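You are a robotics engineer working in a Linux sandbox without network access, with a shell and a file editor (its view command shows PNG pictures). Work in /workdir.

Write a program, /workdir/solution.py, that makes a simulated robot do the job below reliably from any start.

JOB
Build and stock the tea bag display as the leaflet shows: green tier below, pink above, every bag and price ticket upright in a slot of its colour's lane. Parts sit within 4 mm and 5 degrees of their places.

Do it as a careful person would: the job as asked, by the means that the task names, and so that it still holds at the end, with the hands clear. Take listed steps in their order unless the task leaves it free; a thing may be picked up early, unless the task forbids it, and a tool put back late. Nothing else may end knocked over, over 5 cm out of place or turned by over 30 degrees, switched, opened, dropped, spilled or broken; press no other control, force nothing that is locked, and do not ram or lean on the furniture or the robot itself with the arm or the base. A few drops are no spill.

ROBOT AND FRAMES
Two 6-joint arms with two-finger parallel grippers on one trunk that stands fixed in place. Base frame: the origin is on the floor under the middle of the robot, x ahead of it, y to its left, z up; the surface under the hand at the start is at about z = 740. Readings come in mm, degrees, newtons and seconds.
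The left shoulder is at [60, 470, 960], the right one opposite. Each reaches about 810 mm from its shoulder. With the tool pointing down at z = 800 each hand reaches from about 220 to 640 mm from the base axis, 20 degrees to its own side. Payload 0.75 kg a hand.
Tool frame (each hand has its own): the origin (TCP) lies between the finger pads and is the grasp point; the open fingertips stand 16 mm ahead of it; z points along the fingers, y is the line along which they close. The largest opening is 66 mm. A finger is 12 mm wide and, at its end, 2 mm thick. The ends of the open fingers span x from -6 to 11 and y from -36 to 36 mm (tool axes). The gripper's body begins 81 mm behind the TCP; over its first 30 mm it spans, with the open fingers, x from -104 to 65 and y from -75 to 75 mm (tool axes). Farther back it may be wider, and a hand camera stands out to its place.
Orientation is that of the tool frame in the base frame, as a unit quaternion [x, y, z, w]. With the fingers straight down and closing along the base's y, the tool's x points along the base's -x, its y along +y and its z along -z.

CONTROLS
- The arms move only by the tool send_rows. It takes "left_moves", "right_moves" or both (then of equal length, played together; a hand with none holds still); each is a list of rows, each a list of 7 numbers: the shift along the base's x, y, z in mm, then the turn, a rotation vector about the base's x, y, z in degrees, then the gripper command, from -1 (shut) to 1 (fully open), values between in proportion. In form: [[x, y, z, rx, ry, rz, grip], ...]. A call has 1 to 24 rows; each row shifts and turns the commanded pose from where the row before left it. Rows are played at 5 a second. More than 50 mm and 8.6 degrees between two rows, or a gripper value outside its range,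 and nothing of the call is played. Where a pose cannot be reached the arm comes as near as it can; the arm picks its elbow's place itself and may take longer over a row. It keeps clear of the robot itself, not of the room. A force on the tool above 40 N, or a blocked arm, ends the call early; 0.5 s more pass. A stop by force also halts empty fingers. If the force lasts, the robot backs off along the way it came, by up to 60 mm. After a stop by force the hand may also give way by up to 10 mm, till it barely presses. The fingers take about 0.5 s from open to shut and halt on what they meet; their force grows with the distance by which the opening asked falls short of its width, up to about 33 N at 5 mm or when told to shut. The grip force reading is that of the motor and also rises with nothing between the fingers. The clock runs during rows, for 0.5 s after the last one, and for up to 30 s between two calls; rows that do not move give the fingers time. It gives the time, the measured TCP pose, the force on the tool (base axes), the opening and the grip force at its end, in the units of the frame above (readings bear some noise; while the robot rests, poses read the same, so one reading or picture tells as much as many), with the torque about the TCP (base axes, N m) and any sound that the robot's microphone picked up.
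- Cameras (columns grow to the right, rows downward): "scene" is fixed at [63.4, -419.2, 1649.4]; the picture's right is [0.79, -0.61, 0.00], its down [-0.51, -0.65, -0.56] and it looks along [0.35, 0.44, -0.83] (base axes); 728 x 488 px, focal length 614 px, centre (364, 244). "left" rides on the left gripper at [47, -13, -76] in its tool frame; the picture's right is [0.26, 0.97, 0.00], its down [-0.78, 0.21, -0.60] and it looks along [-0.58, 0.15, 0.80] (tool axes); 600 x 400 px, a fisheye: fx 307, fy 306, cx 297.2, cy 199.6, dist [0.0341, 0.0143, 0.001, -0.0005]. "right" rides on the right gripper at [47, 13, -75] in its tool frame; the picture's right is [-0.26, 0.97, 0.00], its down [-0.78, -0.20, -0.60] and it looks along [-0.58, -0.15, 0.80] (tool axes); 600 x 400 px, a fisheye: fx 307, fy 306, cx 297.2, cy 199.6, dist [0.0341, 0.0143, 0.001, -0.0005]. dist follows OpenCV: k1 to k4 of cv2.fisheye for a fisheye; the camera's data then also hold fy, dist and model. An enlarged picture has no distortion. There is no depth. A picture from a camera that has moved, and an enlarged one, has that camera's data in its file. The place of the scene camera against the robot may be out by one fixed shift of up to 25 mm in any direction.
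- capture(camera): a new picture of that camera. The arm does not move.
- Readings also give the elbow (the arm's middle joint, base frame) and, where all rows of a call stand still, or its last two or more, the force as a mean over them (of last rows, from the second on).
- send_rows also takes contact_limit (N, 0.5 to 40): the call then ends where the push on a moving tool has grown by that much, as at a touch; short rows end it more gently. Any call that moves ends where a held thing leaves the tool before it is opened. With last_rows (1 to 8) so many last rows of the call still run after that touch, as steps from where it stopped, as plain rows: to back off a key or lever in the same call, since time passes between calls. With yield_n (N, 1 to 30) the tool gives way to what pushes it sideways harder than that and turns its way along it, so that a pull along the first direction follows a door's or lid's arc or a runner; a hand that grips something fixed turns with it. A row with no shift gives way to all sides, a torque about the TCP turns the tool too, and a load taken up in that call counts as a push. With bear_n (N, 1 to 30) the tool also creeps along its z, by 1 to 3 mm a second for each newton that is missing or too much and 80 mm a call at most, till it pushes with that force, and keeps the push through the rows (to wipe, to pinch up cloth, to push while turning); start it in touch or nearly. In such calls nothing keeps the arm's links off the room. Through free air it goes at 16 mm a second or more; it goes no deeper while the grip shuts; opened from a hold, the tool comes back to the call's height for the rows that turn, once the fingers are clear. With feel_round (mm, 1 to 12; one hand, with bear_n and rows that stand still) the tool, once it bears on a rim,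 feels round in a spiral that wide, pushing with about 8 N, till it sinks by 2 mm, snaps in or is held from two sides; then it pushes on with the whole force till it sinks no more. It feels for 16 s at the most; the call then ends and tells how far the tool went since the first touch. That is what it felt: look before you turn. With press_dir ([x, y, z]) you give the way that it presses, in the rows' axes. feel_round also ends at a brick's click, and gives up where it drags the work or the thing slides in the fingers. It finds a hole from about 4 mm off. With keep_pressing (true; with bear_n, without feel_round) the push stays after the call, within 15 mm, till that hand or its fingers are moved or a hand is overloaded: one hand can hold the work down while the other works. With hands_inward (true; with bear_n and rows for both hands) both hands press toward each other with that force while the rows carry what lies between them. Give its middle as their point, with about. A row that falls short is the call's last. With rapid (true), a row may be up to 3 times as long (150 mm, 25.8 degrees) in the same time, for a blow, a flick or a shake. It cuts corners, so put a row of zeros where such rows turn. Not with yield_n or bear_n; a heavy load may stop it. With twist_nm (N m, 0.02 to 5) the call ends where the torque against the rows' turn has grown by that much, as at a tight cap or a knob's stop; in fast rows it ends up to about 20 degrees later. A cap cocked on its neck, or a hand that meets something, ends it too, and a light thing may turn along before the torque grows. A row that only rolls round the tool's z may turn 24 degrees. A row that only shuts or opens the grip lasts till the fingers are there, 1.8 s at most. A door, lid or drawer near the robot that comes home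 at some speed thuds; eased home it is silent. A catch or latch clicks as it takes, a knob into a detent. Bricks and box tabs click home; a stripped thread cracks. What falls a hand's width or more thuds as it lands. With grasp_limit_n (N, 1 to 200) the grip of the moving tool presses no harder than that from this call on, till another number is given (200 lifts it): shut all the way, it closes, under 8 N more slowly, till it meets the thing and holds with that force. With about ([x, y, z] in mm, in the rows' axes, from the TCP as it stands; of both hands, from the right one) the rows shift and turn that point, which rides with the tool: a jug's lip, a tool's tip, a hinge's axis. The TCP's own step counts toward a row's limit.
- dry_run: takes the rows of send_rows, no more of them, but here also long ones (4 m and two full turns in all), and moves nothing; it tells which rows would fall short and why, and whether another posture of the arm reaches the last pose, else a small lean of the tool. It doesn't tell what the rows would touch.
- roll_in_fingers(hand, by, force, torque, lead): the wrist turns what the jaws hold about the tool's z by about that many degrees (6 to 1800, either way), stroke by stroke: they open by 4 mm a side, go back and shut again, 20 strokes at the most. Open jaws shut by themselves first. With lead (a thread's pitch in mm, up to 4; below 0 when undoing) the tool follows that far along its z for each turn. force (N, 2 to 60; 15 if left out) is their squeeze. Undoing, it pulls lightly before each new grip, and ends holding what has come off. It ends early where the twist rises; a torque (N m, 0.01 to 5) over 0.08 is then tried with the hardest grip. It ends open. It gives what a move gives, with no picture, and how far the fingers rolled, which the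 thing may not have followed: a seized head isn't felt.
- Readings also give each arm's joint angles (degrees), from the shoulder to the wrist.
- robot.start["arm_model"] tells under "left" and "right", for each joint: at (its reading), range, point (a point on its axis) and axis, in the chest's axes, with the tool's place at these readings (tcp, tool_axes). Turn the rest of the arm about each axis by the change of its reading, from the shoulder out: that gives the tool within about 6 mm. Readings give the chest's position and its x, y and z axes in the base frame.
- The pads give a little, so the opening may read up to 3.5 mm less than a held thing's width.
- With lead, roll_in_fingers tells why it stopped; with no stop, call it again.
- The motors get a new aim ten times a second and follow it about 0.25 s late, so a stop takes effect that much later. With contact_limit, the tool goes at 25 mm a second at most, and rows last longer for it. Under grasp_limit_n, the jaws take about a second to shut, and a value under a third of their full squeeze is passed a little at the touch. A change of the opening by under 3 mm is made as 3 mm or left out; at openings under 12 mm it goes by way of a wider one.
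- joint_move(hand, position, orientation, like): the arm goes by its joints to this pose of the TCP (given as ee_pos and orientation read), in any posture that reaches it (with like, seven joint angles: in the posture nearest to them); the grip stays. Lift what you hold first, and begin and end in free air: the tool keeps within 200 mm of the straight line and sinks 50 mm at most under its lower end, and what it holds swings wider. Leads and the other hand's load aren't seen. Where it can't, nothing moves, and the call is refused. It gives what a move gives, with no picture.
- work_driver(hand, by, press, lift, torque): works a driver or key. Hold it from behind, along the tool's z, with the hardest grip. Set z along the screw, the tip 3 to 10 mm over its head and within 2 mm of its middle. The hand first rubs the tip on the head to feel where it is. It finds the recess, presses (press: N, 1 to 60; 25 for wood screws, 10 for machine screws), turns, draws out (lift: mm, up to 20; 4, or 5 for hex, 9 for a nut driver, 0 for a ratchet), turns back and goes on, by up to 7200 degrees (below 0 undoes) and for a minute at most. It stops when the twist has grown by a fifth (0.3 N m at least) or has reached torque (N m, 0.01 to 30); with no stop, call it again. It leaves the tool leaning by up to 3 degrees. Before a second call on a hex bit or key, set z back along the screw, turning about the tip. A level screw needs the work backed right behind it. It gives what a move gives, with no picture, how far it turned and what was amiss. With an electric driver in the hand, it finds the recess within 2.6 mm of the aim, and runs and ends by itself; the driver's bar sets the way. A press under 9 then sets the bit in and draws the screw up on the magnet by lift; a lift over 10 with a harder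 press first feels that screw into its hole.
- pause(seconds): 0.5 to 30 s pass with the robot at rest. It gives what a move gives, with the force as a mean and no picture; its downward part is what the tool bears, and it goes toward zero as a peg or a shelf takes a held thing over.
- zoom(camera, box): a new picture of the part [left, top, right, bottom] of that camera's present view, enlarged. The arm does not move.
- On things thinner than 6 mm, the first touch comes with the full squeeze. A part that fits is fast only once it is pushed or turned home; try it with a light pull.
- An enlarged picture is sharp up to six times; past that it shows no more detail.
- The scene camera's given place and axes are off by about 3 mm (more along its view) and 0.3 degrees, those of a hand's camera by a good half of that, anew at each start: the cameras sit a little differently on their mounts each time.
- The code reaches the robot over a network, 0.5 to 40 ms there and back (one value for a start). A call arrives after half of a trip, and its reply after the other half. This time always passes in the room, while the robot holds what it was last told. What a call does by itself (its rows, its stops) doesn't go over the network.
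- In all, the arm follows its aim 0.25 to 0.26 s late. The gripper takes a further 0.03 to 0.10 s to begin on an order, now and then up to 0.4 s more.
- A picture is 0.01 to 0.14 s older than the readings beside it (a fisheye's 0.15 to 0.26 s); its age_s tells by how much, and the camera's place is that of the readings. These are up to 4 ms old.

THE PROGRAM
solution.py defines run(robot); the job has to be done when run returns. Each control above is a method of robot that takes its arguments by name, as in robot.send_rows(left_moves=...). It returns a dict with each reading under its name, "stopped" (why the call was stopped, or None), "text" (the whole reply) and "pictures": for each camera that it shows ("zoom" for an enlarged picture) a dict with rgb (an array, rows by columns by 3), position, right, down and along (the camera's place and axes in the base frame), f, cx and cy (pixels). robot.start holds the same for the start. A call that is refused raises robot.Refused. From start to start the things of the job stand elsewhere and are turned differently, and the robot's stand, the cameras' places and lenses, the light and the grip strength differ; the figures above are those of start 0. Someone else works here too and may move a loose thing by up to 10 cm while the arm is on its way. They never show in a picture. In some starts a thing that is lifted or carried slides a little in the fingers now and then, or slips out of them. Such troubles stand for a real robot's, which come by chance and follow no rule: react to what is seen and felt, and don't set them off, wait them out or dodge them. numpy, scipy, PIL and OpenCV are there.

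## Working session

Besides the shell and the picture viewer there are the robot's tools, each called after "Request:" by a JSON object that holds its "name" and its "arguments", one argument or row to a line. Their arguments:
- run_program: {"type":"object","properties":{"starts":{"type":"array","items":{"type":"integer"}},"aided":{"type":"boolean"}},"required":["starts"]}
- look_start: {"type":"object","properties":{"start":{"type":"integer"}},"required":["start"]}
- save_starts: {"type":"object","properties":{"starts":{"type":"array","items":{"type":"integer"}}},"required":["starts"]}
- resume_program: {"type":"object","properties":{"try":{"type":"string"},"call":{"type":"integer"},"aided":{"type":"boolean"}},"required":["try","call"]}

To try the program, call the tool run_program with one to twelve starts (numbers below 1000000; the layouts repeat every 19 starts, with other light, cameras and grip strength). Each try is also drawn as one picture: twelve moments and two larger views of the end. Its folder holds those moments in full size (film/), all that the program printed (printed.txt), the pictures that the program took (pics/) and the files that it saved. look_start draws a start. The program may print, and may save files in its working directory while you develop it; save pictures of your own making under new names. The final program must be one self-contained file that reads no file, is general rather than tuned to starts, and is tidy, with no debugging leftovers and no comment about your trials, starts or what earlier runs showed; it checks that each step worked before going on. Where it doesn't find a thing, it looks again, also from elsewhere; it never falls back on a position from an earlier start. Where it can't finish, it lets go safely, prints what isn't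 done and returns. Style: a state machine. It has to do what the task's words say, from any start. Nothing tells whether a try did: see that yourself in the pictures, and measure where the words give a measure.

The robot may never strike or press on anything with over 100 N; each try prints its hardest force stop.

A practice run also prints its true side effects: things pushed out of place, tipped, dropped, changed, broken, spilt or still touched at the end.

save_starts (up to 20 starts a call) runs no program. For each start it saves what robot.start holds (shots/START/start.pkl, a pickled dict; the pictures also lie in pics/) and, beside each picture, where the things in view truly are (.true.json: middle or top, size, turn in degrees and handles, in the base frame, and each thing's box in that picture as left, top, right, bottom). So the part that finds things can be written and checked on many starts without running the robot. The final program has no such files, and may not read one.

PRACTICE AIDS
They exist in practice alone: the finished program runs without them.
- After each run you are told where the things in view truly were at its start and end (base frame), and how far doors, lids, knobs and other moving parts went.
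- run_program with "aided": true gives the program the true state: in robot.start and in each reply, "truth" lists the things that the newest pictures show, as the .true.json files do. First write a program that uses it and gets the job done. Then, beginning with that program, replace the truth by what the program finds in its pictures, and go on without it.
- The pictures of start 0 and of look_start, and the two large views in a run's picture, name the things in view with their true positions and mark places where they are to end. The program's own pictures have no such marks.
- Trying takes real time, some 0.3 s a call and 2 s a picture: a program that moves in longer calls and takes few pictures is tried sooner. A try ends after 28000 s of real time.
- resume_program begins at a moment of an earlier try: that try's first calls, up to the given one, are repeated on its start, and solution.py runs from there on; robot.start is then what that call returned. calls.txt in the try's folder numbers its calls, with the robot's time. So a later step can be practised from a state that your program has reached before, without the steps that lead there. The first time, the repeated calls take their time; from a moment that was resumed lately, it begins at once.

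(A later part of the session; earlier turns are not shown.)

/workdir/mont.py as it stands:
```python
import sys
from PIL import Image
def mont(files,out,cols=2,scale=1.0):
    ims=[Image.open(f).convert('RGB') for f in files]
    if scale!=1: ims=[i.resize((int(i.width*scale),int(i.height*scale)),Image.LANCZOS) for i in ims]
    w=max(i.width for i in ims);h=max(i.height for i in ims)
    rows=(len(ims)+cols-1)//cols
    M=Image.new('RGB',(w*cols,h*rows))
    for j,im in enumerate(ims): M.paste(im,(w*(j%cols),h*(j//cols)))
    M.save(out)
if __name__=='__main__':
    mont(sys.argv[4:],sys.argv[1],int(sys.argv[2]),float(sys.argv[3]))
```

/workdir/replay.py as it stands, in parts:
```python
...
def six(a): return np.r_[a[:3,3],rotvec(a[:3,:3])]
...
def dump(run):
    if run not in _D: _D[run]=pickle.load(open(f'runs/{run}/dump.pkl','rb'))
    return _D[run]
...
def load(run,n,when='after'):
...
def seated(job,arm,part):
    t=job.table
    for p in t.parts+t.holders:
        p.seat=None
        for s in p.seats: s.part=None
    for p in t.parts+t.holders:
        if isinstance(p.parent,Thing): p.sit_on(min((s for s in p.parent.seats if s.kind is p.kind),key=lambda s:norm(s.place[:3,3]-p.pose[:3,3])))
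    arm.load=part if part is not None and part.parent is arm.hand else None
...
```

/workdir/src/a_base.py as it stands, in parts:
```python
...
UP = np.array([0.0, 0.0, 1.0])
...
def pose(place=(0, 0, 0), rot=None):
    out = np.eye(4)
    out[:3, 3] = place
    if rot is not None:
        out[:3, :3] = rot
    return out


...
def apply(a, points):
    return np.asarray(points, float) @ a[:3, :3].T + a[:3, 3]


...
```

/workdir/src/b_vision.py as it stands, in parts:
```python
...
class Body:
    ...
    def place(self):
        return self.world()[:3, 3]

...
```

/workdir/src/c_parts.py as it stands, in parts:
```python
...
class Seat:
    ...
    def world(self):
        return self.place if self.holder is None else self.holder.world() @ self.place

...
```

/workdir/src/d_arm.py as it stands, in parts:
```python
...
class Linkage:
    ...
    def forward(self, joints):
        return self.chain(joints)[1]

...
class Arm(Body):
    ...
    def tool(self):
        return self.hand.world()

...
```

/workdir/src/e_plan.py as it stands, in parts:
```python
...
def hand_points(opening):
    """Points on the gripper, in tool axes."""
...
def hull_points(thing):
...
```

Request:
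{"name": "run_program", "arguments": {
  "starts": [112,113,114,115,116,117,118,119,120,121,122,123]
}}

```text
start 112: the program ran to its end; ended at 857 s after 446 calls; force stops 0; side effects: rack post on the floor; picture: runs/027_start112/film.png
truly, at the start (base frame, mm): green rack tier middle [535.0, 100.0, 761.0], turned -90.0 degrees; pink rack tier middle [349.0, 103.0, 761.0], turned -91.0 degrees; yellow-tagged tea bag middle [347.0, 347.0, 799.0], turned -88.0 degrees; red-tagged tea bag middle [393.0, 349.0, 799.0], turned -88.0 degrees; blue-tagged tea bag middle [439.0, 350.0, 799.0], turned -88.0 degrees; blue-tagged tea bag middle [485.0, 351.0, 799.0], turned -88.0 degrees; yellow-tagged tea bag middle [531.0, 352.0, 799.0], turned -88.0 degrees; red-tagged tea bag middle [577.0, 354.0, 799.0], turned -88.0 degrees; red-tagged tea bag middle [359.0, -125.0, 799.0], turned -91.0 degrees; blue-tagged tea bag middle [405.0, -126.0, 799.0], turned -91.0 degrees; yellow-tagged tea bag middle [451.0, -126.0, 799.0], turned -91.0 degrees; red-tagged tea bag middle [497.0, -126.0, 799.0], turned -91.0 degrees; yellow-tagged tea bag middle [543.0, -127.0, 799.0], turned -91.0 degrees; blue-tagged tea bag middle [589.0, -127.0, 799.0], turned -91.0 degrees; rack post middle [382.0, -219.0, 815.0], turned -116.0 degrees; rack post middle [425.0, -240.0, 815.0], turned -116.0 degrees
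truly, at the end (base frame, mm): green rack tier middle [347.0, 95.0, 761.0], turned -90.0 degrees; pink rack tier middle [493.0, 94.0, 761.0], turned -90.0 degrees; yellow-tagged tea bag middle [346.0, 347.0, 799.0], turned -88.0 degrees; red-tagged tea bag middle [392.0, 349.0, 799.0], turned -88.0 degrees; blue-tagged tea bag middle [438.0, 350.0, 799.0], turned -88.0 degrees; blue-tagged tea bag middle [321.0, 11.0, 816.0], turned -90.0 degrees; yellow-tagged tea bag middle [530.0, 352.0, 799.0], turned -88.0 degrees; red-tagged tea bag middle [372.0, 177.0, 816.0], turned -91.0 degrees; red-tagged tea bag middle [357.0, -126.0, 799.0], turned -90.0 degrees; blue-tagged tea bag middle [373.0, 13.0, 816.0], turned -90.0 degrees; yellow-tagged tea bag middle [323.0, 97.0, 816.0], turned -90.0 degrees; red-tagged tea bag middle [322.0, 178.0, 816.0], turned -91.0 degrees; yellow-tagged tea bag middle [371.0, 97.0, 816.0], turned -90.0 degrees; blue-tagged tea bag middle [587.0, -127.0, 799.0], turned -90.0 degrees; rack post middle [396.0, -50.0, 829.0], turned 127.0 degrees; rack post middle [297.0, 240.0, 829.0], turned -150.0 degrees
Setback: the right arm was stopped: stopped in row 8 (right hand): the held thing left the tool; the commanded pose is now the measured one
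The post was not found.
Not done: posts (3 of 4 in place); pink tier on the posts (0 of 1 in place); pink tier's bags (0 of 6 in place); price tickets (0 of 3 in place)

start 113: the program ran to its end; ended at 1050 s after 528 calls; force stops 0; side effects: none; picture: runs/027_start113/film.png
truly, at the start (base frame, mm): green rack tier middle [539.0, -73.0, 761.0], turned -97.0 degrees; pink rack tier middle [357.0, -78.0, 761.0], turned -90.0 degrees; yellow-tagged tea bag middle [332.0, 208.0, 799.0], turned -88.0 degrees; red-tagged tea bag middle [378.0, 210.0, 799.0], turned -88.0 degrees; blue-tagged tea bag middle [424.0, 211.0, 799.0], turned -88.0 degrees; blue-tagged tea bag middle [470.0, 212.0, 799.0], turned -88.0 degrees; yellow-tagged tea bag middle [516.0, 214.0, 799.0], turned -88.0 degrees; red-tagged tea bag middle [562.0, 215.0, 799.0], turned -88.0 degrees; red-tagged tea bag middle [338.0, -313.0, 799.0], turned -89.0 degrees; blue-tagged tea bag middle [384.0, -312.0, 799.0], turned -89.0 degrees; yellow-tagged tea bag middle [430.0, -311.0, 799.0], turned -89.0 degrees; red-tagged tea bag middle [476.0, -310.0, 799.0], turned -89.0 degrees; yellow-tagged tea bag middle [522.0, -308.0, 799.0], turned -89.0 degrees; blue-tagged tea bag middle [568.0, -307.0, 799.0], turned -89.0 degrees; rack post middle [520.0, -438.0, 815.0], turned -115.0 degrees; rack post middle [564.0, -458.0, 815.0], turned -115.0 degrees
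truly, at the end (base frame, mm): green rack tier middle [360.0, -5.0, 761.0], turned -90.0 degrees; pink rack tier middle [360.0, -5.0, 900.0], turned -90.0 degrees; yellow-tagged tea bag middle [336.0, -5.0, 816.0], turned -90.0 degrees; red-tagged tea bag middle [386.0, 76.0, 954.0], turned -90.0 degrees; blue-tagged tea bag middle [334.0, -86.0, 816.0], turned -90.0 degrees; blue-tagged tea bag middle [385.0, -89.0, 816.0], turned -90.0 degrees; yellow-tagged tea bag middle [385.0, -5.0, 816.0], turned -90.0 degrees; red-tagged tea bag middle [334.0, 77.0, 954.0], turned -91.0 degrees; red-tagged tea bag middle [335.0, 78.0, 816.0], turned -90.0 degrees; blue-tagged tea bag middle [335.0, -88.0, 954.0], turned -90.0 degrees; yellow-tagged tea bag middle [336.0, -5.0, 954.0], turned -90.0 degrees; red-tagged tea bag middle [385.0, 79.0, 816.0], turned -90.0 degrees; yellow-tagged tea bag middle [386.0, -5.0, 954.0], turned -91.0 degrees; blue-tagged tea bag middle [386.0, -88.0, 954.0], turned -90.0 degrees; rack post middle [311.0, 141.0, 829.0], turned 80.0 degrees; rack post middle [408.0, -150.0, 829.0], turned 20.0 degrees
The display is built and stocked.

start 114: the program ran to its end; ended at 1147 s after 580 calls; force stops 0; side effects: none; picture: runs/027_start114/film.png
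truly, at the start (base frame, mm): green rack tier middle [539.0, 53.0, 761.0], turned -88.0 degrees; pink rack tier middle [365.0, 39.0, 761.0], turned -91.0 degrees; yellow-tagged tea bag middle [355.0, 312.0, 799.0], turned -90.0 degrees; red-tagged tea bag middle [401.0, 312.0, 799.0], turned -90.0 degrees; blue-tagged tea bag middle [447.0, 312.0, 799.0], turned -90.0 degrees; blue-tagged tea bag middle [493.0, 312.0, 799.0], turned -90.0 degrees; yellow-tagged tea bag middle [539.0, 312.0, 799.0], turned -90.0 degrees; red-tagged tea bag middle [585.0, 312.0, 799.0], turned -90.0 degrees; red-tagged tea bag middle [310.0, -192.0, 799.0], turned -91.0 degrees; blue-tagged tea bag middle [356.0, -193.0, 799.0], turned -91.0 degrees; yellow-tagged tea bag middle [402.0, -193.0, 799.0], turned -91.0 degrees; red-tagged tea bag middle [448.0, -194.0, 799.0], turned -91.0 degrees; yellow-tagged tea bag middle [494.0, -195.0, 799.0], turned -91.0 degrees; blue-tagged tea bag middle [540.0, -195.0, 799.0], turned -91.0 degrees; rack post middle [378.0, -319.0, 815.0], turned -58.0 degrees; rack post middle [418.0, -294.0, 815.0], turned -58.0 degrees
truly, at the end (base frame, mm): green rack tier middle [366.0, 28.0, 761.0], turned -90.0 degrees; pink rack tier middle [366.0, 28.0, 900.0], turned -90.0 degrees; yellow-tagged tea bag middle [342.0, 28.0, 954.0], turned -89.0 degrees; red-tagged tea bag middle [391.0, 110.0, 954.0], turned -89.0 degrees; blue-tagged tea bag middle [342.0, -54.0, 816.0], turned -90.0 degrees; blue-tagged tea bag middle [391.0, -55.0, 816.0], turned -90.0 degrees; yellow-tagged tea bag middle [391.0, 26.0, 954.0], turned -90.0 degrees; red-tagged tea bag middle [341.0, 109.0, 954.0], turned -90.0 degrees; red-tagged tea bag middle [392.0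, 112.0, 816.0], turned -90.0 degrees; blue-tagged tea bag middle [392.0, -53.0, 954.0], turned -90.0 degrees; yellow-tagged tea bag middle [391.0, 30.0, 816.0], turned -90.0 degrees; red-tagged tea bag middle [342.0, 111.0, 816.0], turned -90.0 degrees; yellow-tagged tea bag middle [342.0, 29.0, 816.0], turned -90.0 degrees; blue-tagged tea bag middle [342.0, -55.0, 954.0], turned -90.0 degrees; rack post middle [315.0, 173.0, 829.0], turned 90.0 degrees; rack post middle [317.0, -117.0, 829.0], turned -30.0 degrees
The display is built and stocked.

start 115: the program ran to its end; ended at 1104 s after 549 calls; force stops 0; side effects: none; picture: runs/027_start115/film.png
truly, at the start (base frame, mm): green rack tier middle [531.0, -35.0, 761.0], turned -85.0 degrees; pink rack tier middle [352.0, -31.0, 761.0], turned -90.0 degrees; yellow-tagged tea bag middle [325.0, 200.0, 799.0], turned -86.0 degrees; red-tagged tea bag middle [371.0, 204.0, 799.0], turned -86.0 degrees; blue-tagged tea bag middle [417.0, 207.0, 799.0], turned -86.0 degrees; blue-tagged tea bag middle [463.0, 211.0, 799.0], turned -86.0 degrees; yellow-tagged tea bag middle [509.0, 214.0, 799.0], turned -86.0 degrees; red-tagged tea bag middle [555.0, 217.0, 799.0], turned -86.0 degrees; red-tagged tea bag middle [348.0, -289.0, 799.0], turned -89.0 degrees; blue-tagged tea bag middle [394.0, -289.0, 799.0], turned -89.0 degrees; yellow-tagged tea bag middle [440.0, -288.0, 799.0], turned -89.0 degrees; red-tagged tea bag middle [486.0, -287.0, 799.0], turned -89.0 degrees; yellow-tagged tea bag middle [532.0, -286.0, 799.0], turned -89.0 degrees; blue-tagged tea bag middle [578.0, -285.0, 799.0], turned -89.0 degrees; rack post middle [564.0, -415.0, 815.0], turned -99.0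 degrees; rack post middle [611.0, -423.0, 815.0], turned -99.0 degrees
truly, at the end (base frame, mm): green rack tier middle [348.0, -22.0, 761.0], turned -89.0 degrees; pink rack tier middle [349.0, -22.0, 900.0], turned -89.0 degrees; yellow-tagged tea bag middle [322.0, -24.0, 816.0], turned -89.0 degrees; red-tagged tea bag middle [322.0, 60.0, 954.0], turned -89.0 degrees; blue-tagged tea bag middle [325.0, -106.0, 816.0], turned -89.0 degrees; blue-tagged tea bag middle [374.0, -105.0, 816.0], turned -89.0 degrees; yellow-tagged tea bag middle [374.0, -25.0, 816.0], turned -89.0 degrees; red-tagged tea bag middle [373.0, 61.0, 954.0], turned -90.0 degrees; blue-tagged tea bag middle [376.0, -104.0, 954.0], turned -90.0 degrees; yellow-tagged tea bag middle [373.0, -22.0, 954.0], turned -89.0 degrees; red-tagged tea bag middle [373.0, 60.0, 816.0], turned -89.0 degrees; yellow-tagged tea bag middle [324.0, -24.0, 954.0], turned -90.0 degrees; blue-tagged tea bag middle [324.0, -106.0, 954.0], turned -89.0 degrees; rack post middle [300.0, -168.0, 829.0], turned -149.0 degrees; rack post middle [400.0, -166.0, 829.0], turned 11.0 degrees; rack post middle [297.0, 122.0, 829.0], turned -89.0 degrees
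Setback: the pink tier is not where it was
The display is built and stocked.

start 116: the program ran to its end; ended at 1132 s after 573 calls; force stops 0; side effects: none; picture: runs/027_start116/film.png
truly, at the start (base frame, mm): green rack tier middle [538.0, -12.0, 761.0], turned -87.0 degrees; pink rack tier middle [362.0, -2.0, 761.0], turned -86.0 degrees; yellow-tagged tea bag middle [333.0, 260.0, 799.0], turned -93.0 degrees; red-tagged tea bag middle [379.0, 258.0, 799.0], turned -93.0 degrees; blue-tagged tea bag middle [425.0, 255.0, 799.0], turned -93.0 degrees; blue-tagged tea bag middle [471.0, 253.0, 799.0], turned -93.0 degrees; yellow-tagged tea bag middle [517.0, 251.0, 799.0], turned -93.0 degrees; red-tagged tea bag middle [563.0, 249.0, 799.0], turned -93.0 degrees; red-tagged tea bag middle [361.0, -252.0, 799.0], turned -88.0 degrees; blue-tagged tea bag middle [407.0, -250.0, 799.0], turned -88.0 degrees; yellow-tagged tea bag middle [453.0, -249.0, 799.0], turned -88.0 degrees; red-tagged tea bag middle [499.0, -247.0, 799.0], turned -88.0 degrees; yellow-tagged tea bag middle [545.0, -246.0, 799.0], turned -88.0 degrees; blue-tagged tea bag middle [591.0, -245.0, 799.0], turned -88.0 degrees; rack post middle [441.0, -345.0, 815.0], turned -89.0 degrees; rack post middle [489.0, -345.0, 815.0], turned -89.0 degrees
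truly, at the end (base frame, mm): green rack tier middle [360.0, -5.0, 761.0], turned -91.0 degrees; pink rack tier middle [360.0, -5.0, 900.0], turned -91.0 degrees; yellow-tagged tea bag middle [335.0, -5.0, 816.0], turned -91.0 degrees; red-tagged tea bag middle [338.0, 78.0, 954.0], turned -91.0 degrees; blue-tagged tea bag middle [335.0, -88.0, 816.0], turned -90.0 degrees; blue-tagged tea bag middle [384.0, -89.0, 816.0], turned -90.0 degrees; yellow-tagged tea bag middle [386.0, -6.0, 816.0], turned -90.0 degrees; red-tagged tea bag middle [385.0, 78.0, 954.0], turned -90.0 degrees; red-tagged tea bag middle [386.0, 79.0, 816.0], turned -90.0 degrees; blue-tagged tea bag middle [334.0, -87.0, 954.0], turned -91.0 degrees; yellow-tagged tea bag middle [336.0, -4.0, 954.0], turned -91.0 degrees; red-tagged tea bag middle [336.0, 78.0, 816.0], turned -90.0 degrees; yellow-tagged tea bag middle [386.0, -6.0, 954.0], turned -91.0 degrees; blue-tagged tea bag middle [384.0, -88.0, 954.0], turned -91.0 degrees; rack post middle [312.0, 141.0, 829.0], turned 90.0 degrees; rack post middle [408.0, -150.0, 829.0], turned 10.0 degrees
Setback: the left arm was stopped: stopped in row 10 (left hand): the held thing left the tool; the commanded pose is now the measured one
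The display is built and stocked.

start 117: the program ran to its end; ended at 1119 s after 549 calls; force stops 0; side effects: none; picture: runs/027_start117/film.png
truly, at the start (base frame, mm): green rack tier middle [570.0, -67.0, 761.0], turned -90.0 degrees; pink rack tier middle [409.0, -41.0, 761.0], turned -93.0 degrees; yellow-tagged tea bag middle [391.0, 195.0, 799.0], turned -87.0 degrees; red-tagged tea bag middle [437.0, 197.0, 799.0], turned -87.0 degrees; blue-tagged tea bag middle [483.0, 200.0, 799.0], turned -87.0 degrees; blue-tagged tea bag middle [529.0, 203.0, 799.0], turned -87.0 degrees; yellow-tagged tea bag middle [575.0, 205.0, 799.0], turned -87.0 degrees; red-tagged tea bag middle [621.0, 208.0, 799.0], turned -87.0 degrees; red-tagged tea bag middle [375.0, -300.0, 799.0], turned -89.0 degrees; blue-tagged tea bag middle [421.0, -299.0, 799.0], turned -89.0 degrees; yellow-tagged tea bag middle [467.0, -298.0, 799.0], turned -89.0 degrees; red-tagged tea bag middle [513.0, -297.0, 799.0], turned -89.0 degrees; yellow-tagged tea bag middle [559.0, -295.0, 799.0], turned -89.0 degrees; blue-tagged tea bag middle [605.0, -294.0, 799.0], turned -89.0 degrees; rack post middle [592.0, -436.0, 815.0], turned -98.0 degrees; rack post middle [639.0, -443.0, 815.0], turned -98.0 degrees
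truly, at the end (base frame, mm): green rack tier middle [407.0, -28.0, 761.0], turned -89.0 degrees; pink rack tier middle [407.0, -28.0, 900.0], turned -89.0 degrees; yellow-tagged tea bag middle [381.0, -29.0, 816.0], turned -90.0 degrees; red-tagged tea bag middle [382.0, 54.0, 954.0], turned -89.0 degrees; blue-tagged tea bag middle [383.0, -112.0, 816.0], turned -90.0 degrees; blue-tagged tea bag middle [432.0, -110.0, 816.0], turned -89.0 degrees; red-tagged tea bag middle [431.0, 53.0, 954.0], turned -90.0 degrees; red-tagged tea bag middle [381.0, 55.0, 816.0], turned -90.0 degrees; blue-tagged tea bag middle [382.0, -111.0, 954.0], turned -89.0 degrees; yellow-tagged tea bag middle [432.0, -27.0, 954.0], turned -89.0 degrees; red-tagged tea bag middle [432.0, 55.0, 816.0], turned -90.0 degrees; yellow-tagged tea bag middle [381.0, -28.0, 954.0], turned -89.0 degrees; blue-tagged tea bag middle [433.0, -108.0, 954.0], turned -89.0 degrees; rack post middle [356.0, 117.0, 829.0], turned 71.0 degrees; rack post middle [458.0, -173.0, 829.0], turned 11.0 degrees; rack post middle [359.0, -174.0, 829.0], turned -169.0 degrees
The display is built and stocked.

start 118: the program ran to its end; ended at 1118 s after 567 calls; force stops 0; side effects: none; picture: runs/027_start118/film.png
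truly, at the start (base frame, mm): green rack tier middle [535.0, -50.0, 761.0], turned -90.0 degrees; pink rack tier middle [376.0, -46.0, 761.0], turned -90.0 degrees; yellow-tagged tea bag middle [324.0, 211.0, 799.0], turned -97.0 degrees; red-tagged tea bag middle [370.0, 205.0, 799.0], turned -97.0 degrees; blue-tagged tea bag middle [416.0, 200.0, 799.0], turned -97.0 degrees; blue-tagged tea bag middle [461.0, 195.0, 799.0], turned -97.0 degrees; yellow-tagged tea bag middle [507.0, 189.0, 799.0], turned -97.0 degrees; red-tagged tea bag middle [553.0, 184.0, 799.0], turned -97.0 degrees; red-tagged tea bag middle [309.0, -273.0, 799.0], turned -91.0 degrees; blue-tagged tea bag middle [355.0, -273.0, 799.0], turned -91.0 degrees; yellow-tagged tea bag middle [401.0, -274.0, 799.0], turned -91.0 degrees; red-tagged tea bag middle [447.0, -275.0, 799.0], turned -91.0 degrees; yellow-tagged tea bag middle [493.0, -276.0, 799.0], turned -91.0 degrees; blue-tagged tea bag middle [539.0, -277.0, 799.0], turned -91.0 degrees; rack post middle [369.0, -384.0, 815.0], turned -112.0 degrees; rack post middle [414.0, -402.0, 815.0], turned -112.0 degrees
truly, at the end (base frame, mm): green rack tier middle [380.0, -15.0, 761.0], turned -90.0 degrees; pink rack tier middle [380.0, -15.0, 900.0], turned -90.0 degrees; red-tagged tea bag middle [407.0, 67.0, 954.0], turned -90.0 degrees; blue-tagged tea bag middle [356.0, -98.0, 816.0], turned -90.0 degrees; blue-tagged tea bag middle [406.0, -98.0, 816.0], turned -90.0 degrees; yellow-tagged tea bag middle [357.0, -15.0, 816.0], turned -90.0 degrees; red-tagged tea bag middle [356.0, 67.0, 954.0], turned -90.0 degrees; red-tagged tea bag middle [355.0, 68.0, 816.0], turned -89.0 degrees; blue-tagged tea bag middle [406.0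, -97.0, 954.0], turned -90.0 degrees; yellow-tagged tea bag middle [354.0, -14.0, 954.0], turned -90.0 degrees; red-tagged tea bag middle [404.0, 69.0, 816.0], turned -90.0 degrees; yellow-tagged tea bag middle [406.0, -14.0, 954.0], turned -90.0 degrees; blue-tagged tea bag middle [355.0, -98.0, 954.0], turned -90.0 degrees; rack post middle [430.0, 130.0, 829.0], turned 41.0 degrees; rack post middle [331.0, 130.0, 829.0], turned 101.0 degrees; rack post middle [431.0, -160.0, 829.0], turned 21.0 degrees
The display is built and stocked.

start 119: the program ran to its end; ended at 1301 s after 658 calls; force stops 0; side effects: none; picture: runs/027_start119/film.png
truly, at the start (base frame, mm): green rack tier middle [535.0, 50.0, 761.0], turned -90.0 degrees; pink rack tier middle [380.0, 49.0, 761.0], turned -90.0 degrees; yellow-tagged tea bag middle [313.0, 314.0, 799.0], turned -93.0 degrees; red-tagged tea bag middle [359.0, 311.0, 799.0], turned -93.0 degrees; blue-tagged tea bag middle [405.0, 308.0, 799.0], turned -93.0 degrees; blue-tagged tea bag middle [451.0, 306.0, 799.0], turned -93.0 degrees; yellow-tagged tea bag middle [497.0, 303.0, 799.0], turned -93.0 degrees; red-tagged tea bag middle [542.0, 301.0, 799.0], turned -93.0 degrees; red-tagged tea bag middle [309.0, -191.0, 799.0], turned -87.0 degrees; blue-tagged tea bag middle [355.0, -188.0, 799.0], turned -87.0 degrees; yellow-tagged tea bag middle [401.0, -186.0, 799.0], turned -87.0 degrees; red-tagged tea bag middle [447.0, -183.0, 799.0], turned -87.0 degrees; yellow-tagged tea bag middle [493.0, -181.0, 799.0], turned -87.0 degrees; blue-tagged tea bag middle [539.0, -178.0, 799.0], turned -87.0 degrees; rack post middle [486.0, -332.0, 815.0], turned -83.0 degrees; rack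 post middle [533.0, -326.0, 815.0], turned -83.0 degrees
truly, at the end (base frame, mm): green rack tier middle [379.0, 40.0, 761.0], turned -90.0 degrees; pink rack tier middle [379.0, 41.0, 900.0], turned -90.0 degrees; yellow-tagged tea bag middle [355.0, 39.0, 954.0], turned -90.0 degrees; red-tagged tea bag middle [404.0, 123.0, 954.0], turned -90.0 degrees; blue-tagged tea bag middle [356.0, -43.0, 816.0], turned -90.0 degrees; blue-tagged tea bag middle [404.0, -43.0, 816.0], turned -90.0 degrees; yellow-tagged tea bag middle [405.0, 40.0, 954.0], turned -90.0 degrees; red-tagged tea bag middle [405.0, 123.0, 816.0], turned -90.0 degrees; red-tagged tea bag middle [355.0, 123.0, 954.0], turned -90.0 degrees; blue-tagged tea bag middle [355.0, -41.0, 954.0], turned -90.0 degrees; yellow-tagged tea bag middle [354.0, 40.0, 816.0], turned -90.0 degrees; red-tagged tea bag middle [354.0, 123.0, 816.0], turned -90.0 degrees; yellow-tagged tea bag middle [405.0, 42.0, 816.0], turned -90.0 degrees; blue-tagged tea bag middle [405.0, -42.0, 954.0], turned -90.0 degrees; rack post middle [329.0, -105.0, 829.0], turned -49.0 degrees; rack post middle [329.0, 185.0, 829.0], turned -129.0 degrees
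The display is built and stocked.

start 120: the program ran to its end; ended at 1052 s after 521 calls; force stops 0; side effects: none; picture: runs/027_start120/film.png
truly, at the start (base frame, mm): green rack tier middle [530.0, -40.0, 761.0], turned -93.0 degrees; pink rack tier middle [360.0, -30.0, 761.0], turned -93.0 degrees; yellow-tagged tea bag middle [403.0, 197.0, 799.0], turned -87.0 degrees; red-tagged tea bag middle [449.0, 200.0, 799.0], turned -87.0 degrees; blue-tagged tea bag middle [495.0, 203.0, 799.0], turned -87.0 degrees; blue-tagged tea bag middle [541.0, 206.0, 799.0], turned -87.0 degrees; yellow-tagged tea bag middle [587.0, 208.0, 799.0], turned -87.0 degrees; red-tagged tea bag middle [633.0, 211.0, 799.0], turned -87.0 degrees; red-tagged tea bag middle [358.0, -293.0, 799.0], turned -92.0 degrees; blue-tagged tea bag middle [404.0, -295.0, 799.0], turned -92.0 degrees; yellow-tagged tea bag middle [450.0, -297.0, 799.0], turned -92.0 degrees; red-tagged tea bag middle [496.0, -298.0, 799.0], turned -92.0 degrees; yellow-tagged tea bag middle [542.0, -300.0, 799.0], turned -92.0 degrees; blue-tagged tea bag middle [588.0, -302.0, 799.0], turned -92.0 degrees; rack post middle [520.0, -394.0, 815.0], turned -84.0 degrees; rack post middle [568.0, -389.0, 815.0], turned -84.0 degrees
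truly, at the end (base frame, mm): green rack tier middle [358.0, -23.0, 761.0], turned -90.0 degrees; pink rack tier middle [359.0, -22.0, 900.0], turned -90.0 degrees; yellow-tagged tea bag middle [335.0, -24.0, 816.0], turned -90.0 degrees; red-tagged tea bag middle [334.0, 60.0, 954.0], turned -90.0 degrees; blue-tagged tea bag middle [334.0, -107.0, 816.0], turned -90.0 degrees; blue-tagged tea bag middle [384.0, -107.0, 815.0], turned -90.0 degrees; yellow-tagged tea bag middle [384.0, -22.0, 816.0], turned -89.0 degrees; red-tagged tea bag middle [385.0, 62.0, 954.0], turned -89.0 degrees; red-tagged tea bag middle [332.0, 60.0, 816.0], turned -90.0 degrees; blue-tagged tea bag middle [385.0, -103.0, 954.0], turned -89.0 degrees; yellow-tagged tea bag middle [333.0, -22.0, 954.0], turned -89.0 degrees; red-tagged tea bag middle [381.0, 60.0, 816.0], turned -90.0 degrees; yellow-tagged tea bag middle [384.0, -21.0, 954.0], turned -90.0 degrees; blue-tagged tea bag middle [335.0, -104.0, 954.0], turned -89.0 degrees; rack post middle [308.0, 123.0, 829.0], turned 90.0 degrees; rack post middle [407.0, 123.0, 829.0], turned 48.0 degrees
The display is built and stocked.

start 121: the program ran to its end; ended at 1161 s after 569 calls; force stops 0; side effects: none; picture: runs/027_start121/film.png
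truly, at the start (base frame, mm): green rack tier middle [539.0, 97.0, 761.0], turned -99.0 degrees; pink rack tier middle [353.0, 85.0, 761.0], turned -87.0 degrees; yellow-tagged tea bag middle [310.0, 355.0, 799.0], turned -96.0 degrees; red-tagged tea bag middle [356.0, 351.0, 799.0], turned -96.0 degrees; blue-tagged tea bag middle [402.0, 346.0, 799.0], turned -96.0 degrees; blue-tagged tea bag middle [448.0, 341.0, 799.0], turned -96.0 degrees; yellow-tagged tea bag middle [494.0, 337.0, 799.0], turned -96.0 degrees; red-tagged tea bag middle [539.0, 332.0, 799.0], turned -96.0 degrees; red-tagged tea bag middle [330.0, -145.0, 799.0], turned -90.0 degrees; blue-tagged tea bag middle [376.0, -145.0, 799.0], turned -90.0 degrees; yellow-tagged tea bag middle [422.0, -145.0, 799.0], turned -90.0 degrees; red-tagged tea bag middle [468.0, -145.0, 799.0], turned -90.0 degrees; yellow-tagged tea bag middle [514.0, -145.0, 799.0], turned -90.0 degrees; blue-tagged tea bag middle [560.0, -145.0, 799.0], turned -90.0 degrees; rack post middle [467.0, -280.0, 815.0], turned -87.0 degrees; rack post middle [515.0, -278.0, 815.0], turned -87.0 degrees
truly, at the end (base frame, mm): green rack tier middle [350.0, 73.0, 761.0], turned -90.0 degrees; pink rack tier middle [350.0, 73.0, 900.0], turned -90.0 degrees; yellow-tagged tea bag middle [325.0, 72.0, 954.0], turned -90.0 degrees; red-tagged tea bag middle [375.0, 156.0, 954.0], turned -90.0 degrees; blue-tagged tea bag middle [376.0, -10.0, 816.0], turned -90.0 degrees; blue-tagged tea bag middle [324.0, -9.0, 816.0], turned -90.0 degrees; yellow-tagged tea bag middle [375.0, 74.0, 954.0], turned -90.0 degrees; red-tagged tea bag middle [375.0, 156.0, 816.0], turned -90.0 degrees; red-tagged tea bag middle [326.0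, 156.0, 954.0], turned -90.0 degrees; blue-tagged tea bag middle [325.0, -10.0, 954.0], turned -90.0 degrees; yellow-tagged tea bag middle [324.0, 74.0, 816.0], turned -90.0 degrees; red-tagged tea bag middle [326.0, 156.0, 816.0], turned -90.0 degrees; blue-tagged tea bag middle [374.0, -11.0, 954.0], turned -90.0 degrees; rack post middle [300.0, 219.0, 829.0], turned 51.0 degrees; rack post middle [400.0, -71.0, 829.0], turned 50.0 degrees; rack post middle [300.0, -72.0, 829.0], turned -70.0 degrees
The display is built and stocked.

start 122: the program ran to its end; ended at 1064 s after 539 calls; force stops 0; side effects: none; picture: runs/027_start122/film.png
truly, at the start (base frame, mm): green rack tier middle [535.0, 0.0, 761.0], turned -90.0 degrees; pink rack tier middle [362.0, -1.0, 761.0], turned -96.0 degrees; yellow-tagged tea bag middle [350.0, 233.0, 799.0], turned -83.0 degrees; red-tagged tea bag middle [396.0, 239.0, 799.0], turned -83.0 degrees; blue-tagged tea bag middle [441.0, 245.0, 799.0], turned -83.0 degrees; blue-tagged tea bag middle [487.0, 250.0, 799.0], turned -83.0 degrees; yellow-tagged tea bag middle [533.0, 256.0, 799.0], turned -83.0 degrees; red-tagged tea bag middle [578.0, 262.0, 799.0], turned -83.0 degrees; red-tagged tea bag middle [321.0, -232.0, 799.0], turned -97.0 degrees; blue-tagged tea bag middle [367.0, -238.0, 799.0], turned -97.0 degrees; yellow-tagged tea bag middle [412.0, -243.0, 799.0], turned -97.0 degrees; red-tagged tea bag middle [458.0, -248.0, 799.0], turned -97.0 degrees; yellow-tagged tea bag middle [504.0, -253.0, 799.0], turned -97.0 degrees; blue-tagged tea bag middle [550.0, -259.0, 799.0], turned -97.0 degrees; rack post middle [485.0, -399.0, 815.0], turned -88.0 degrees; rack post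 middle [533.0, -397.0, 815.0], turned -88.0 degrees
truly, at the end (base frame, mm): green rack tier middle [361.0, -5.0, 761.0], turned -91.0 degrees; pink rack tier middle [362.0, -5.0, 900.0], turned -91.0 degrees; yellow-tagged tea bag middle [338.0, -6.0, 816.0], turned -91.0 degrees; red-tagged tea bag middle [390.0, 77.0, 954.0], turned -91.0 degrees; blue-tagged tea bag middle [336.0, -86.0, 816.0], turned -90.0 degrees; blue-tagged tea bag middle [385.0, -88.0, 816.0], turned -91.0 degrees; yellow-tagged tea bag middle [387.0, -5.0, 954.0], turned -91.0 degrees; red-tagged tea bag middle [339.0, 76.0, 954.0], turned -91.0 degrees; red-tagged tea bag middle [388.0, 78.0, 816.0], turned -91.0 degrees; blue-tagged tea bag middle [385.0, -87.0, 955.0], turned -91.0 degrees; yellow-tagged tea bag middle [387.0, -4.0, 816.0], turned -91.0 degrees; red-tagged tea bag middle [339.0, 78.0, 816.0], turned -91.0 degrees; yellow-tagged tea bag middle [336.0, -6.0, 954.0], turned -91.0 degrees; blue-tagged tea bag middle [336.0, -86.0, 954.0], turned -91.0 degrees; rack post middle [314.0, 140.0, 829.0], turned 91.0 degrees; rack post middle [409.0, -150.0, 829.0], turned 9.0 degrees
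The display is built and stocked.

start 123: the program ran to its end; ended at 1144 s after 574 calls; force stops 0; side effects: none; picture: runs/027_start123/film.png
truly, at the start (base frame, mm): green rack tier middle [529.0, 72.0, 761.0], turned -90.0 degrees; pink rack tier middle [367.0, 70.0, 761.0], turned -85.0 degrees; yellow-tagged tea bag middle [381.0, 312.0, 799.0], turned -93.0 degrees; red-tagged tea bag middle [427.0, 310.0, 799.0], turned -93.0 degrees; blue-tagged tea bag middle [473.0, 307.0, 799.0], turned -93.0 degrees; blue-tagged tea bag middle [519.0, 304.0, 799.0], turned -93.0 degrees; yellow-tagged tea bag middle [565.0, 302.0, 799.0], turned -93.0 degrees; red-tagged tea bag middle [611.0, 299.0, 799.0], turned -93.0 degrees; red-tagged tea bag middle [328.0, -191.0, 799.0], turned -87.0 degrees; blue-tagged tea bag middle [373.0, -188.0, 799.0], turned -87.0 degrees; yellow-tagged tea bag middle [419.0, -186.0, 799.0], turned -87.0 degrees; red-tagged tea bag middle [465.0, -184.0, 799.0], turned -87.0 degrees; yellow-tagged tea bag middle [511.0, -181.0, 799.0], turned -87.0 degrees; blue-tagged tea bag middle [557.0, -179.0, 799.0], turned -87.0 degrees; rack post middle [431.0, -339.0, 815.0], turned -77.0 degrees; rack post middle [478.0, -329.0, 815.0], turned -77.0 degrees
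truly, at the end (base frame, mm): green rack tier middle [366.0, 36.0, 761.0], turned -90.0 degrees; pink rack tier middle [366.0, 36.0, 900.0], turned -90.0 degrees; yellow-tagged tea bag middle [342.0, 35.0, 954.0], turned -90.0 degrees; red-tagged tea bag middle [341.0, 119.0, 954.0], turned -91.0 degrees; blue-tagged tea bag middle [342.0, -48.0, 816.0], turned -90.0 degrees; blue-tagged tea bag middle [391.0, -47.0, 816.0], turned -90.0 degrees; yellow-tagged tea bag middle [391.0, 35.0, 954.0], turned -90.0 degrees; red-tagged tea bag middle [392.0, 119.0, 954.0], turned -90.0 degrees; red-tagged tea bag middle [390.0, 119.0, 816.0], turned -90.0 degrees; blue-tagged tea bag middle [390.0, -47.0, 954.0], turned -90.0 degrees; yellow-tagged tea bag middle [341.0, 37.0, 816.0], turned -90.0 degrees; red-tagged tea bag middle [341.0, 116.0, 816.0], turned -90.0 degrees; yellow-tagged tea bag middle [391.0, 36.0, 816.0], turned -90.0 degrees; blue-tagged tea bag middle [339.0, -45.0, 954.0], turned -90.0 degrees; rack post middle [316.0, 182.0, 829.0], turned 90.0 degrees; rack post middle [315.0, -109.0, 829.0], turned -51.0 degrees
The display is built and stocked.
```

```bash
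cd /workdir; L=runs/027_start112/log.txt; grep -n -B14 -A12 '^!' $L | cut -c1-250 | sed 's/  */ /g' | head -34; L=runs/027_start116/log.txt; grep -n -B7 -A3 '^!' $L | cut -c1-220 | sed 's/  */ /g' | head -14; echo; grep -H -B4 "REPLY.*left the tool" runs/0*/log.txt | grep -E "opening|lift|carry|align|REPLY" | sed 's/  */ /g; s/runs.//; s/.log.txt//; s/REPLY send_rows.*stopped in row/ROW/; s/the commanded.*//' | cut -c1-100
```

```text
361- verify c343
362- look 68 c344 0.2s hand [ 0.3 0.2 -0.3 0.1 -0.1 0.1] all [347 393] part [17 19] seat [ 0.1 -0.6 -0. 0.3 0. -0. ] 
363-TASK right post from [ 362.4 -260.9 747.9] to [299.4 -47.8 762. ] Grip(tilt=15, camera_above=True, offset=0) cost 1.9 t=684.2
364- move c347 r by [ -37.1 -212.1 -4.3] off [ 0.1 0.2 1.4 0.1 -0.2 -0.2] f [ 5.6 4.1 -0.9] o 37.6 
365- look 69 c348 0.1s hand [ 0.2 0.2 -0.1 -0.1 0. -0. ] all [108 153] part [18 35] seat [-0. -0. -0.1 -0.1 0. 0. ] BAD green tier[11 24] post[18 35]
366- grasp c348
367- move c349 r by [-2.5 -0.2 -1.9] off [ 0. -0.1 -0.2 -0.1 0.1 0.1] f [ 5.3 3.2 -2.2] o 37.6 
368- move c350 r by [ 0.4 0.2 -37.8] off [-0.8 0. -1.8 -0.2 0.4 0.2] f [1.2 0.6 2.6] o 37.6 
369- opening 18.4 19.3
370- lift c351
371- move c352 r by [ 0. 0. 38.] off [-0. 0.6 -0.2 0. 0.1 0.3] f [ 1.3 -1. -3.9] o 18.0 
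372- look 70 c353 0.2s hand [ 0.2 -0.1 0.1 -0.1 0.1 -0. ] all [122 176] part [14 29] inhand [ 0. -1.8 2.8 -0.1 0. -0. ] sd [0.7 0.5 0.5] BAD green tier[20 46] post[14 29]
373- carry c353
374- REPLY send_rows ['stopped in row 8 (right hand): the held thing left the tool; the commanded pose is now the measured one'] stopped in row 8 (right hand): the held thing left the tool; the commanded pose is now the measured one
375:!Trouble('the right arm was stopped: stopped in row 8 (right hand): the held thing left the tool; the commanded pose is now the measured one')
376- recover c355
377- REPLY pause ['heard: thud'] None
378- move c358 r by [ 0. 0. 35.] off [-0.5 -0.4 -0.9 -0.1 -0. 0.1] f [ 0.7 -0.2 -3.8] o 38.0 
379- search c358
380- move c361 r by [ 3.5 -18.3 -72.7] off [-0. -0.2 1.1 0.1 0.1 -0.2] f [ 6. 2.1 -1.5] o 38.0 
381- look 71 c363 0.1s hand [ 0.3 -0.1 -0. 0. -0.1 -0.1] all [235 240] 
382- move c365 r by [-70. -59.5 -0.6] off [-1.8 -0.5 0.9 -0. -0.2 0.3] f [ 4.5 2.9 -0.7] o 66.0 
383- look 72 c366 0.1s hand [-0. -0.1 -0.1 0.1 -0.1 -0.1] all [73 73] 
384- move c368 r by [132.1 0.6 -0.7] off [-0.1 0.3 0.9 -0.1 0.2 0.2] f [-6.3 -1.4 -1.6] o 66.0 
385- look 73 c369 0.1s hand [ 0. -0.1 -0.2 -0. -0.1 -0. ] all [ 97 100] 
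386- move c371 r by [-59.9 139.9 -0.5] off [ 0.4 -0.2 0.9 0.1 0.3 -0.2] f [-3.2 -2.7 -1. ] o 66.0 
387- look 74 c372 0.1s hand [ 0.6 -0.2 0.5 0.1 -0.2 0. ] all [394 410] 
56- grasp c69
57- move c70 l by [ 0.7 -0.6 -30.4] off [-0.1 -1. 0.8 -0. 0. -0.1] f [-8.1 5.6 2.7] o 43.0 
58- opening 30.0 33.0
59- check_grip c71
60- look 18 c72 0.2s hand [-0.2 -0.4 0.8 0.1 0.2 -0. ] all [116 169] part [114 154] inhand [ 0. 1.7 -0.3 0.2 0.2 0.1] sd [0.2 0.5 0.5] BAD caddy[ 2 15]
61- lift c72
62- REPLY send_rows ['stopped in row 10 (left hand): the held thing left the tool; the commanded pose is now the measured one'] stopped in row 10 (left hand): the held thing left the tool; the commanded pose is now the
63:!Trouble('the left arm was stopped: stopped in row 10 (left hand): the held thing left the tool; the commanded pose is now the measured one')
64- recover c73
65- move c76 l by [ 0. 0. 35.] off [ -1.1 2.2 -10.9 0.7 1. 0.5] f [ 1.5 -1.3 -4.3] o 42.7 
66- search c76

018_start15- lift c329
018_start15- carry c331
018_start15: ROW 8 (right hand): the held thing left the tool; 
019_start28- opening 30.3 19.7
019_start28- lift c54
019_start28: ROW 10 (left hand): the held thing left the tool; 
019_start30- opening 17.2 19.5
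019_start30- lift c209
019_start30: ROW 7 (right hand): the held thing left the tool; 
019_start30- opening 29.8 33.2
019_start30- lift c323
019_start30: ROW 8 (left hand): the held thing left the tool; 
020_start43- lift c56
020_start43- carry c58
020_start43: ROW 9 (left hand): the held thing left the tool; 
021_start66- opening 29.8 33.2
021_start66- lift c54
021_start66: ROW 10 (left hand): the held thing left the tool; 
021_start71- opening 29.7 28.7
021_start71- lift c41
021_start71: ROW 7 (right hand): the held thing left the tool; 
027_start112- lift c351
027_start112- carry c353
027_start112: ROW 8 (right hand): the held thing left the tool; 
027_start116- opening 30.0 33.0
027_start116- lift c72
027_start116: ROW 10 (left hand): the held thing left the tool; 
```

View /workdir/runs/027_start112/film.png

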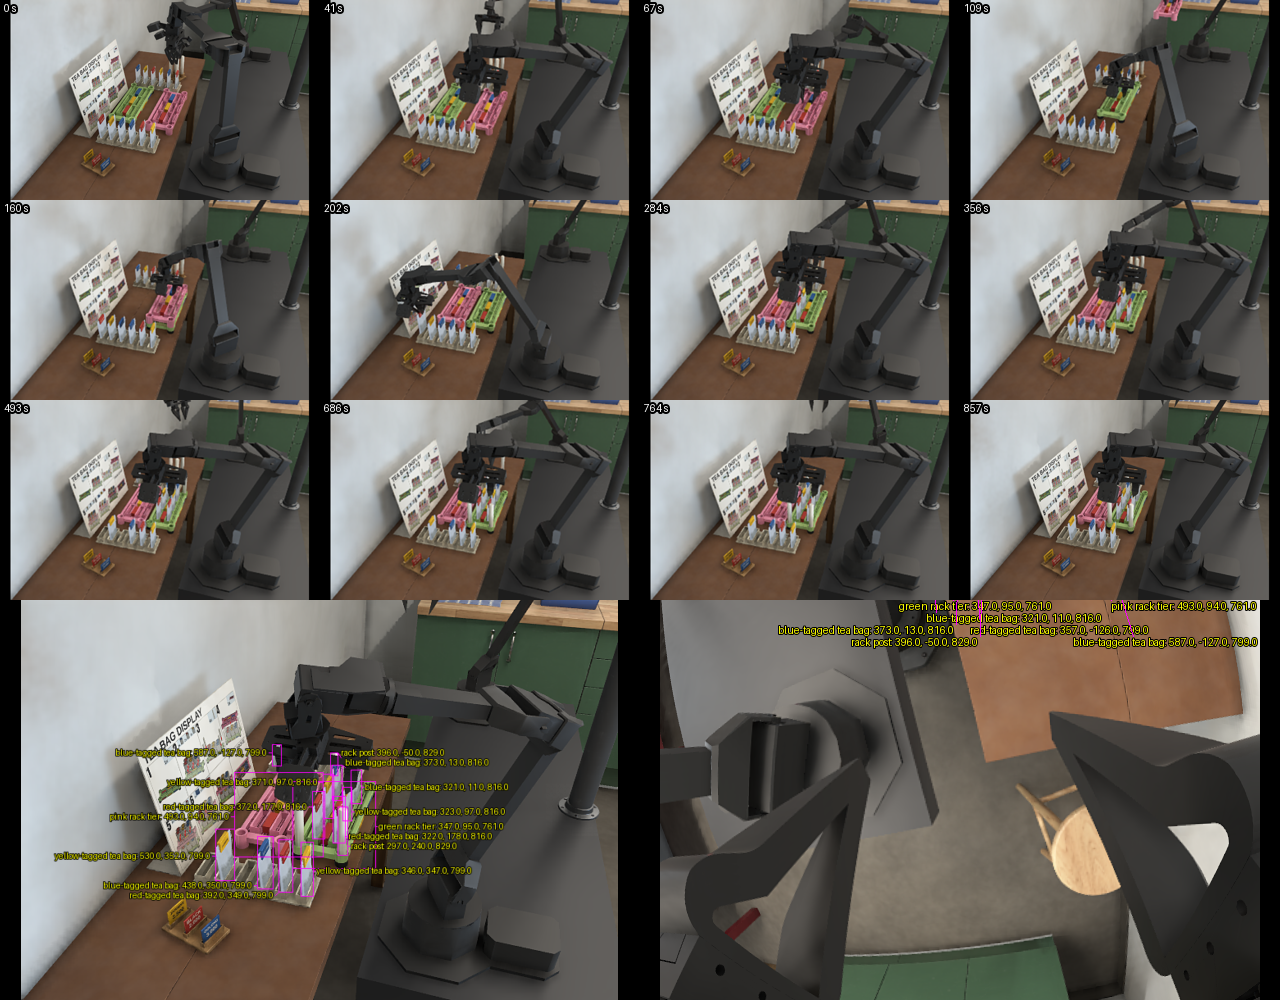

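```bash
cd /workdir && grep -n "^35[2-8]\b" runs/027_start112/calls.txt | cut -c1-260; cat > t1.py <<'E'
from replay import *
run='027_start112'
job,arm,part=load(run,70); seated(job,arm,part); t=job.table
print('tool',arm.tool()[:3,3],'foot',part.place())
goal=t.green.seats[9].world()@pose(UP*33)
pts=np.vstack([hand_points(18),apply(part.pose,hull_points(part))])
D=dump(run)
for m in D['moves']:
    if m['side']=='right' and abs(arm.link.forward(m['q0'])[1,3]+260)<30 and m['load'] is None: print(arm.link.forward(m['q0'])[:3,3],arm.link.forward(m['q'])[:3,3])
for h in t.holders: print(h,six(h.pose)[[0,1,5]])
E
./py t1.py | tail -14; python3 mont.py m.png 3 0.8 runs/027_start112/L0{69,70,71,72,73,74}.jpg
```

```text
352:352 703.0 s send_rows
353:353 703.0 s capture
354:354 704.0 s joint_move
355:355 707.3 s send_rows
356:356 708.8 s pause
357:357 709.7 s send_rows
358:358 712.3 s send_rows
tool [ 359.69 -261.28  908.07] foot [ 361.89 -260.55  785.84]
[ 406.94 -281.33  909.98] [ 406.   -279.95  872.3 ]
[ 406.   -279.95  872.3 ] [ 406.   -280.53  871.39]
[ 426.54 -239.66  910.93] [ 428.45 -238.75  872.55]
[ 362.72 -261.17  912.74] [ 360.28 -261.46  910.68]
[ 360.28 -261.46  910.68] [ 359.9  -261.3   871.05]
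[ 289.16 -278.02  954.79] [ 421.16 -277.15  955.06]
[ 421.27 -277.26  954.76] [ 361.84 -137.6   955.22]
green tier [349.76  97.05  -0.16]
pink tier [495.75  95.4    0.23]
caddy [465.38 352.37   1.45]
caddy [ 475.67 -124.96   -0.44]
post stand [ 394.71 -250.04  -26.39]
ticket stand [528.25 517.9  -14.62]
```

View /workdir/m.png

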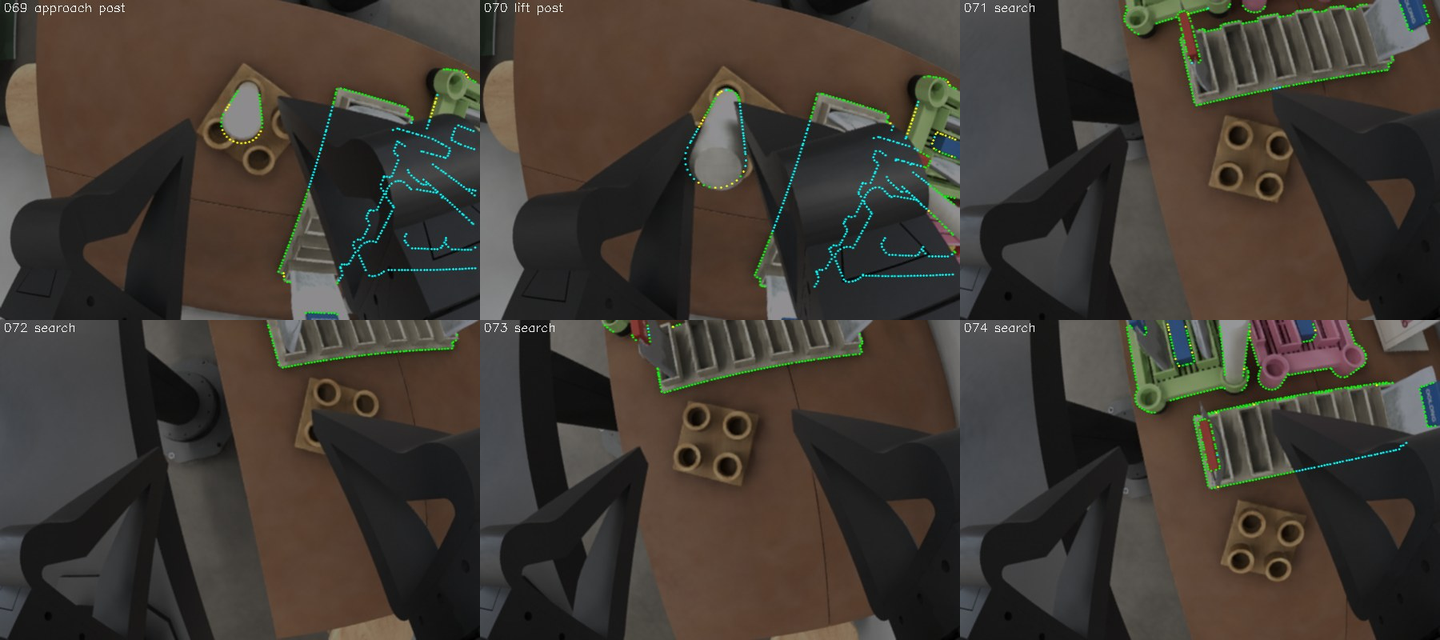

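```bash
cd /workdir && for s in 113 114 115 116 117 118 119 120 121 122 123; do echo "$s: $(python3 brief.py 027_start$s | grep -E 'REDO|unjam|search' | cut -c1-330)"; done; for s in 100 101 103 104 106 108 109 110 111; do echo "$s: $(python3 brief.py 023_start$s | grep -E 'REDO|unjam|search' | cut -c1-330)"; done
```

```text
113: 
114: 
115:     !Trouble('the pink tier is not where it was') *recover c41 *search c43
l red price ticket t8: V96 [29 35] seat [-0.1 -0.1 -0. -0. -0. -0.1] GR. 1.9 AL. IN [0.3 -0.7 0.4] [-0.3 -1. 1.3] V99 [7 8] seat [-0.4 -0. -0. 0. -0.5 -0. ] *search c492 J:redT [ 0.1 -0. 0. 0. 0.2 0.7] [0 0] err 0.2 0.7 
116:  *search c34
    !Trouble('the left arm was stopped: stopped in row 10 (left hand): the held thing left the tool; the commanded pose is now the measured one') *recover c73 *search c76
117: 
118: 
119: l yellow price ticket t15: V106 [23 33] seat [-0.4 0. -0. 0. -0.1 -0.3] GR. 1.8 AL. IN [0.6 -2.1 6.5] [0.3 -3.4 10.] *unjam c542 AL. IN [0.3 -2.4 4.6] [1. -3.4 6.5] V110 [23 33] seat [-0.6 -0. -0. 0. -0.7 0.3] J:yellowT [-0. -0. -0. 0. -0.9 1.5] [27 33] err 0.4 1.8 
l red price ticket t22: V111 [23 31] seat [-0.1 -0.1 -0. 0. -0. 0. ] GR. 1.8 AL...... IN [0.7 -2.5 5.3] [2. -4.1 11.3] *unjam c571 AL. IN [0.5 -1.4 4.] [1.1 -2.9 5.2] V115 [22 32] seat [-0.4 -0. 0. 0. -0.5 0.2] J:redT [-0. -0.1 -0. 0. -0.2 1.9] [26 32] err 0.1 1.9  *inspect c579 J:redT [ 0. -0. -0. -0. -0.3 1.8] [20 24] err 0.1 
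l blue price ticket t22: GR....... 1.8 AL.. IN [-1.3 0.2 -1.3] [-0.3 0.4 1.] V121 [18 31] seat [-0.9 -0. -0. 0. -1.1 0.2] J:blueT [ 0. 7.7 7.1 13.6 -0.6 0.7] [31 37] err 6.9 13.6 REDO
120: 
121: 
122:  *search c34
123: 
100: l yellow price ticket t8: V101 [26 35] seat [-0.1 -0.1 0. 0. -0. -0.1] GR. 1.8 AL.... IN [0.4 -1.2 1.8] [1.5 -1.8 0.5] V104 [24 32] seat [3. 0. -0.1 0. 3.8 0.3] J:yellowT [-0. -0. -0. 0. 4.1 0.9] [24 32] err 1.6 4.2 REDO
101:  *search c34
103:  *search c34
104: 
106: 
108:  *search c34
109: r yellow t22: V29 [32 36] seat [0.6 -0.3 0. 0.1 0.2 -0.1] GR.. 7.6 AL.... IN [2.9 2.3 11.] *unjam c142 AL...... IN [-1.3 2.9 2.4] [0.7 2.5 3.4] [-0.6 -0.3 1.4] V33 [24 35] seat [1.3 -0.1 -0. 0. 0.5 0.1]
l blue price ticket t22: V107 [30 30] seat [0.5 0. -0. 0. 0.1 0.1] GR. 1.9 AL. IN [2.7 -1.5 5.6] [3.2 -1. 12.] *unjam c558 AL... IN [0.1 -0.8 -1.2] [0.8 -1.3 0.7] V111 [28 32] seat [-0.1 -0. -0. 0. -0.1 0.3] J:blueT [ 0. -0.1 0. 0. 0.7 1.3] [31 32] err 0.3 1.5 
110: 
111:  *search c34
```

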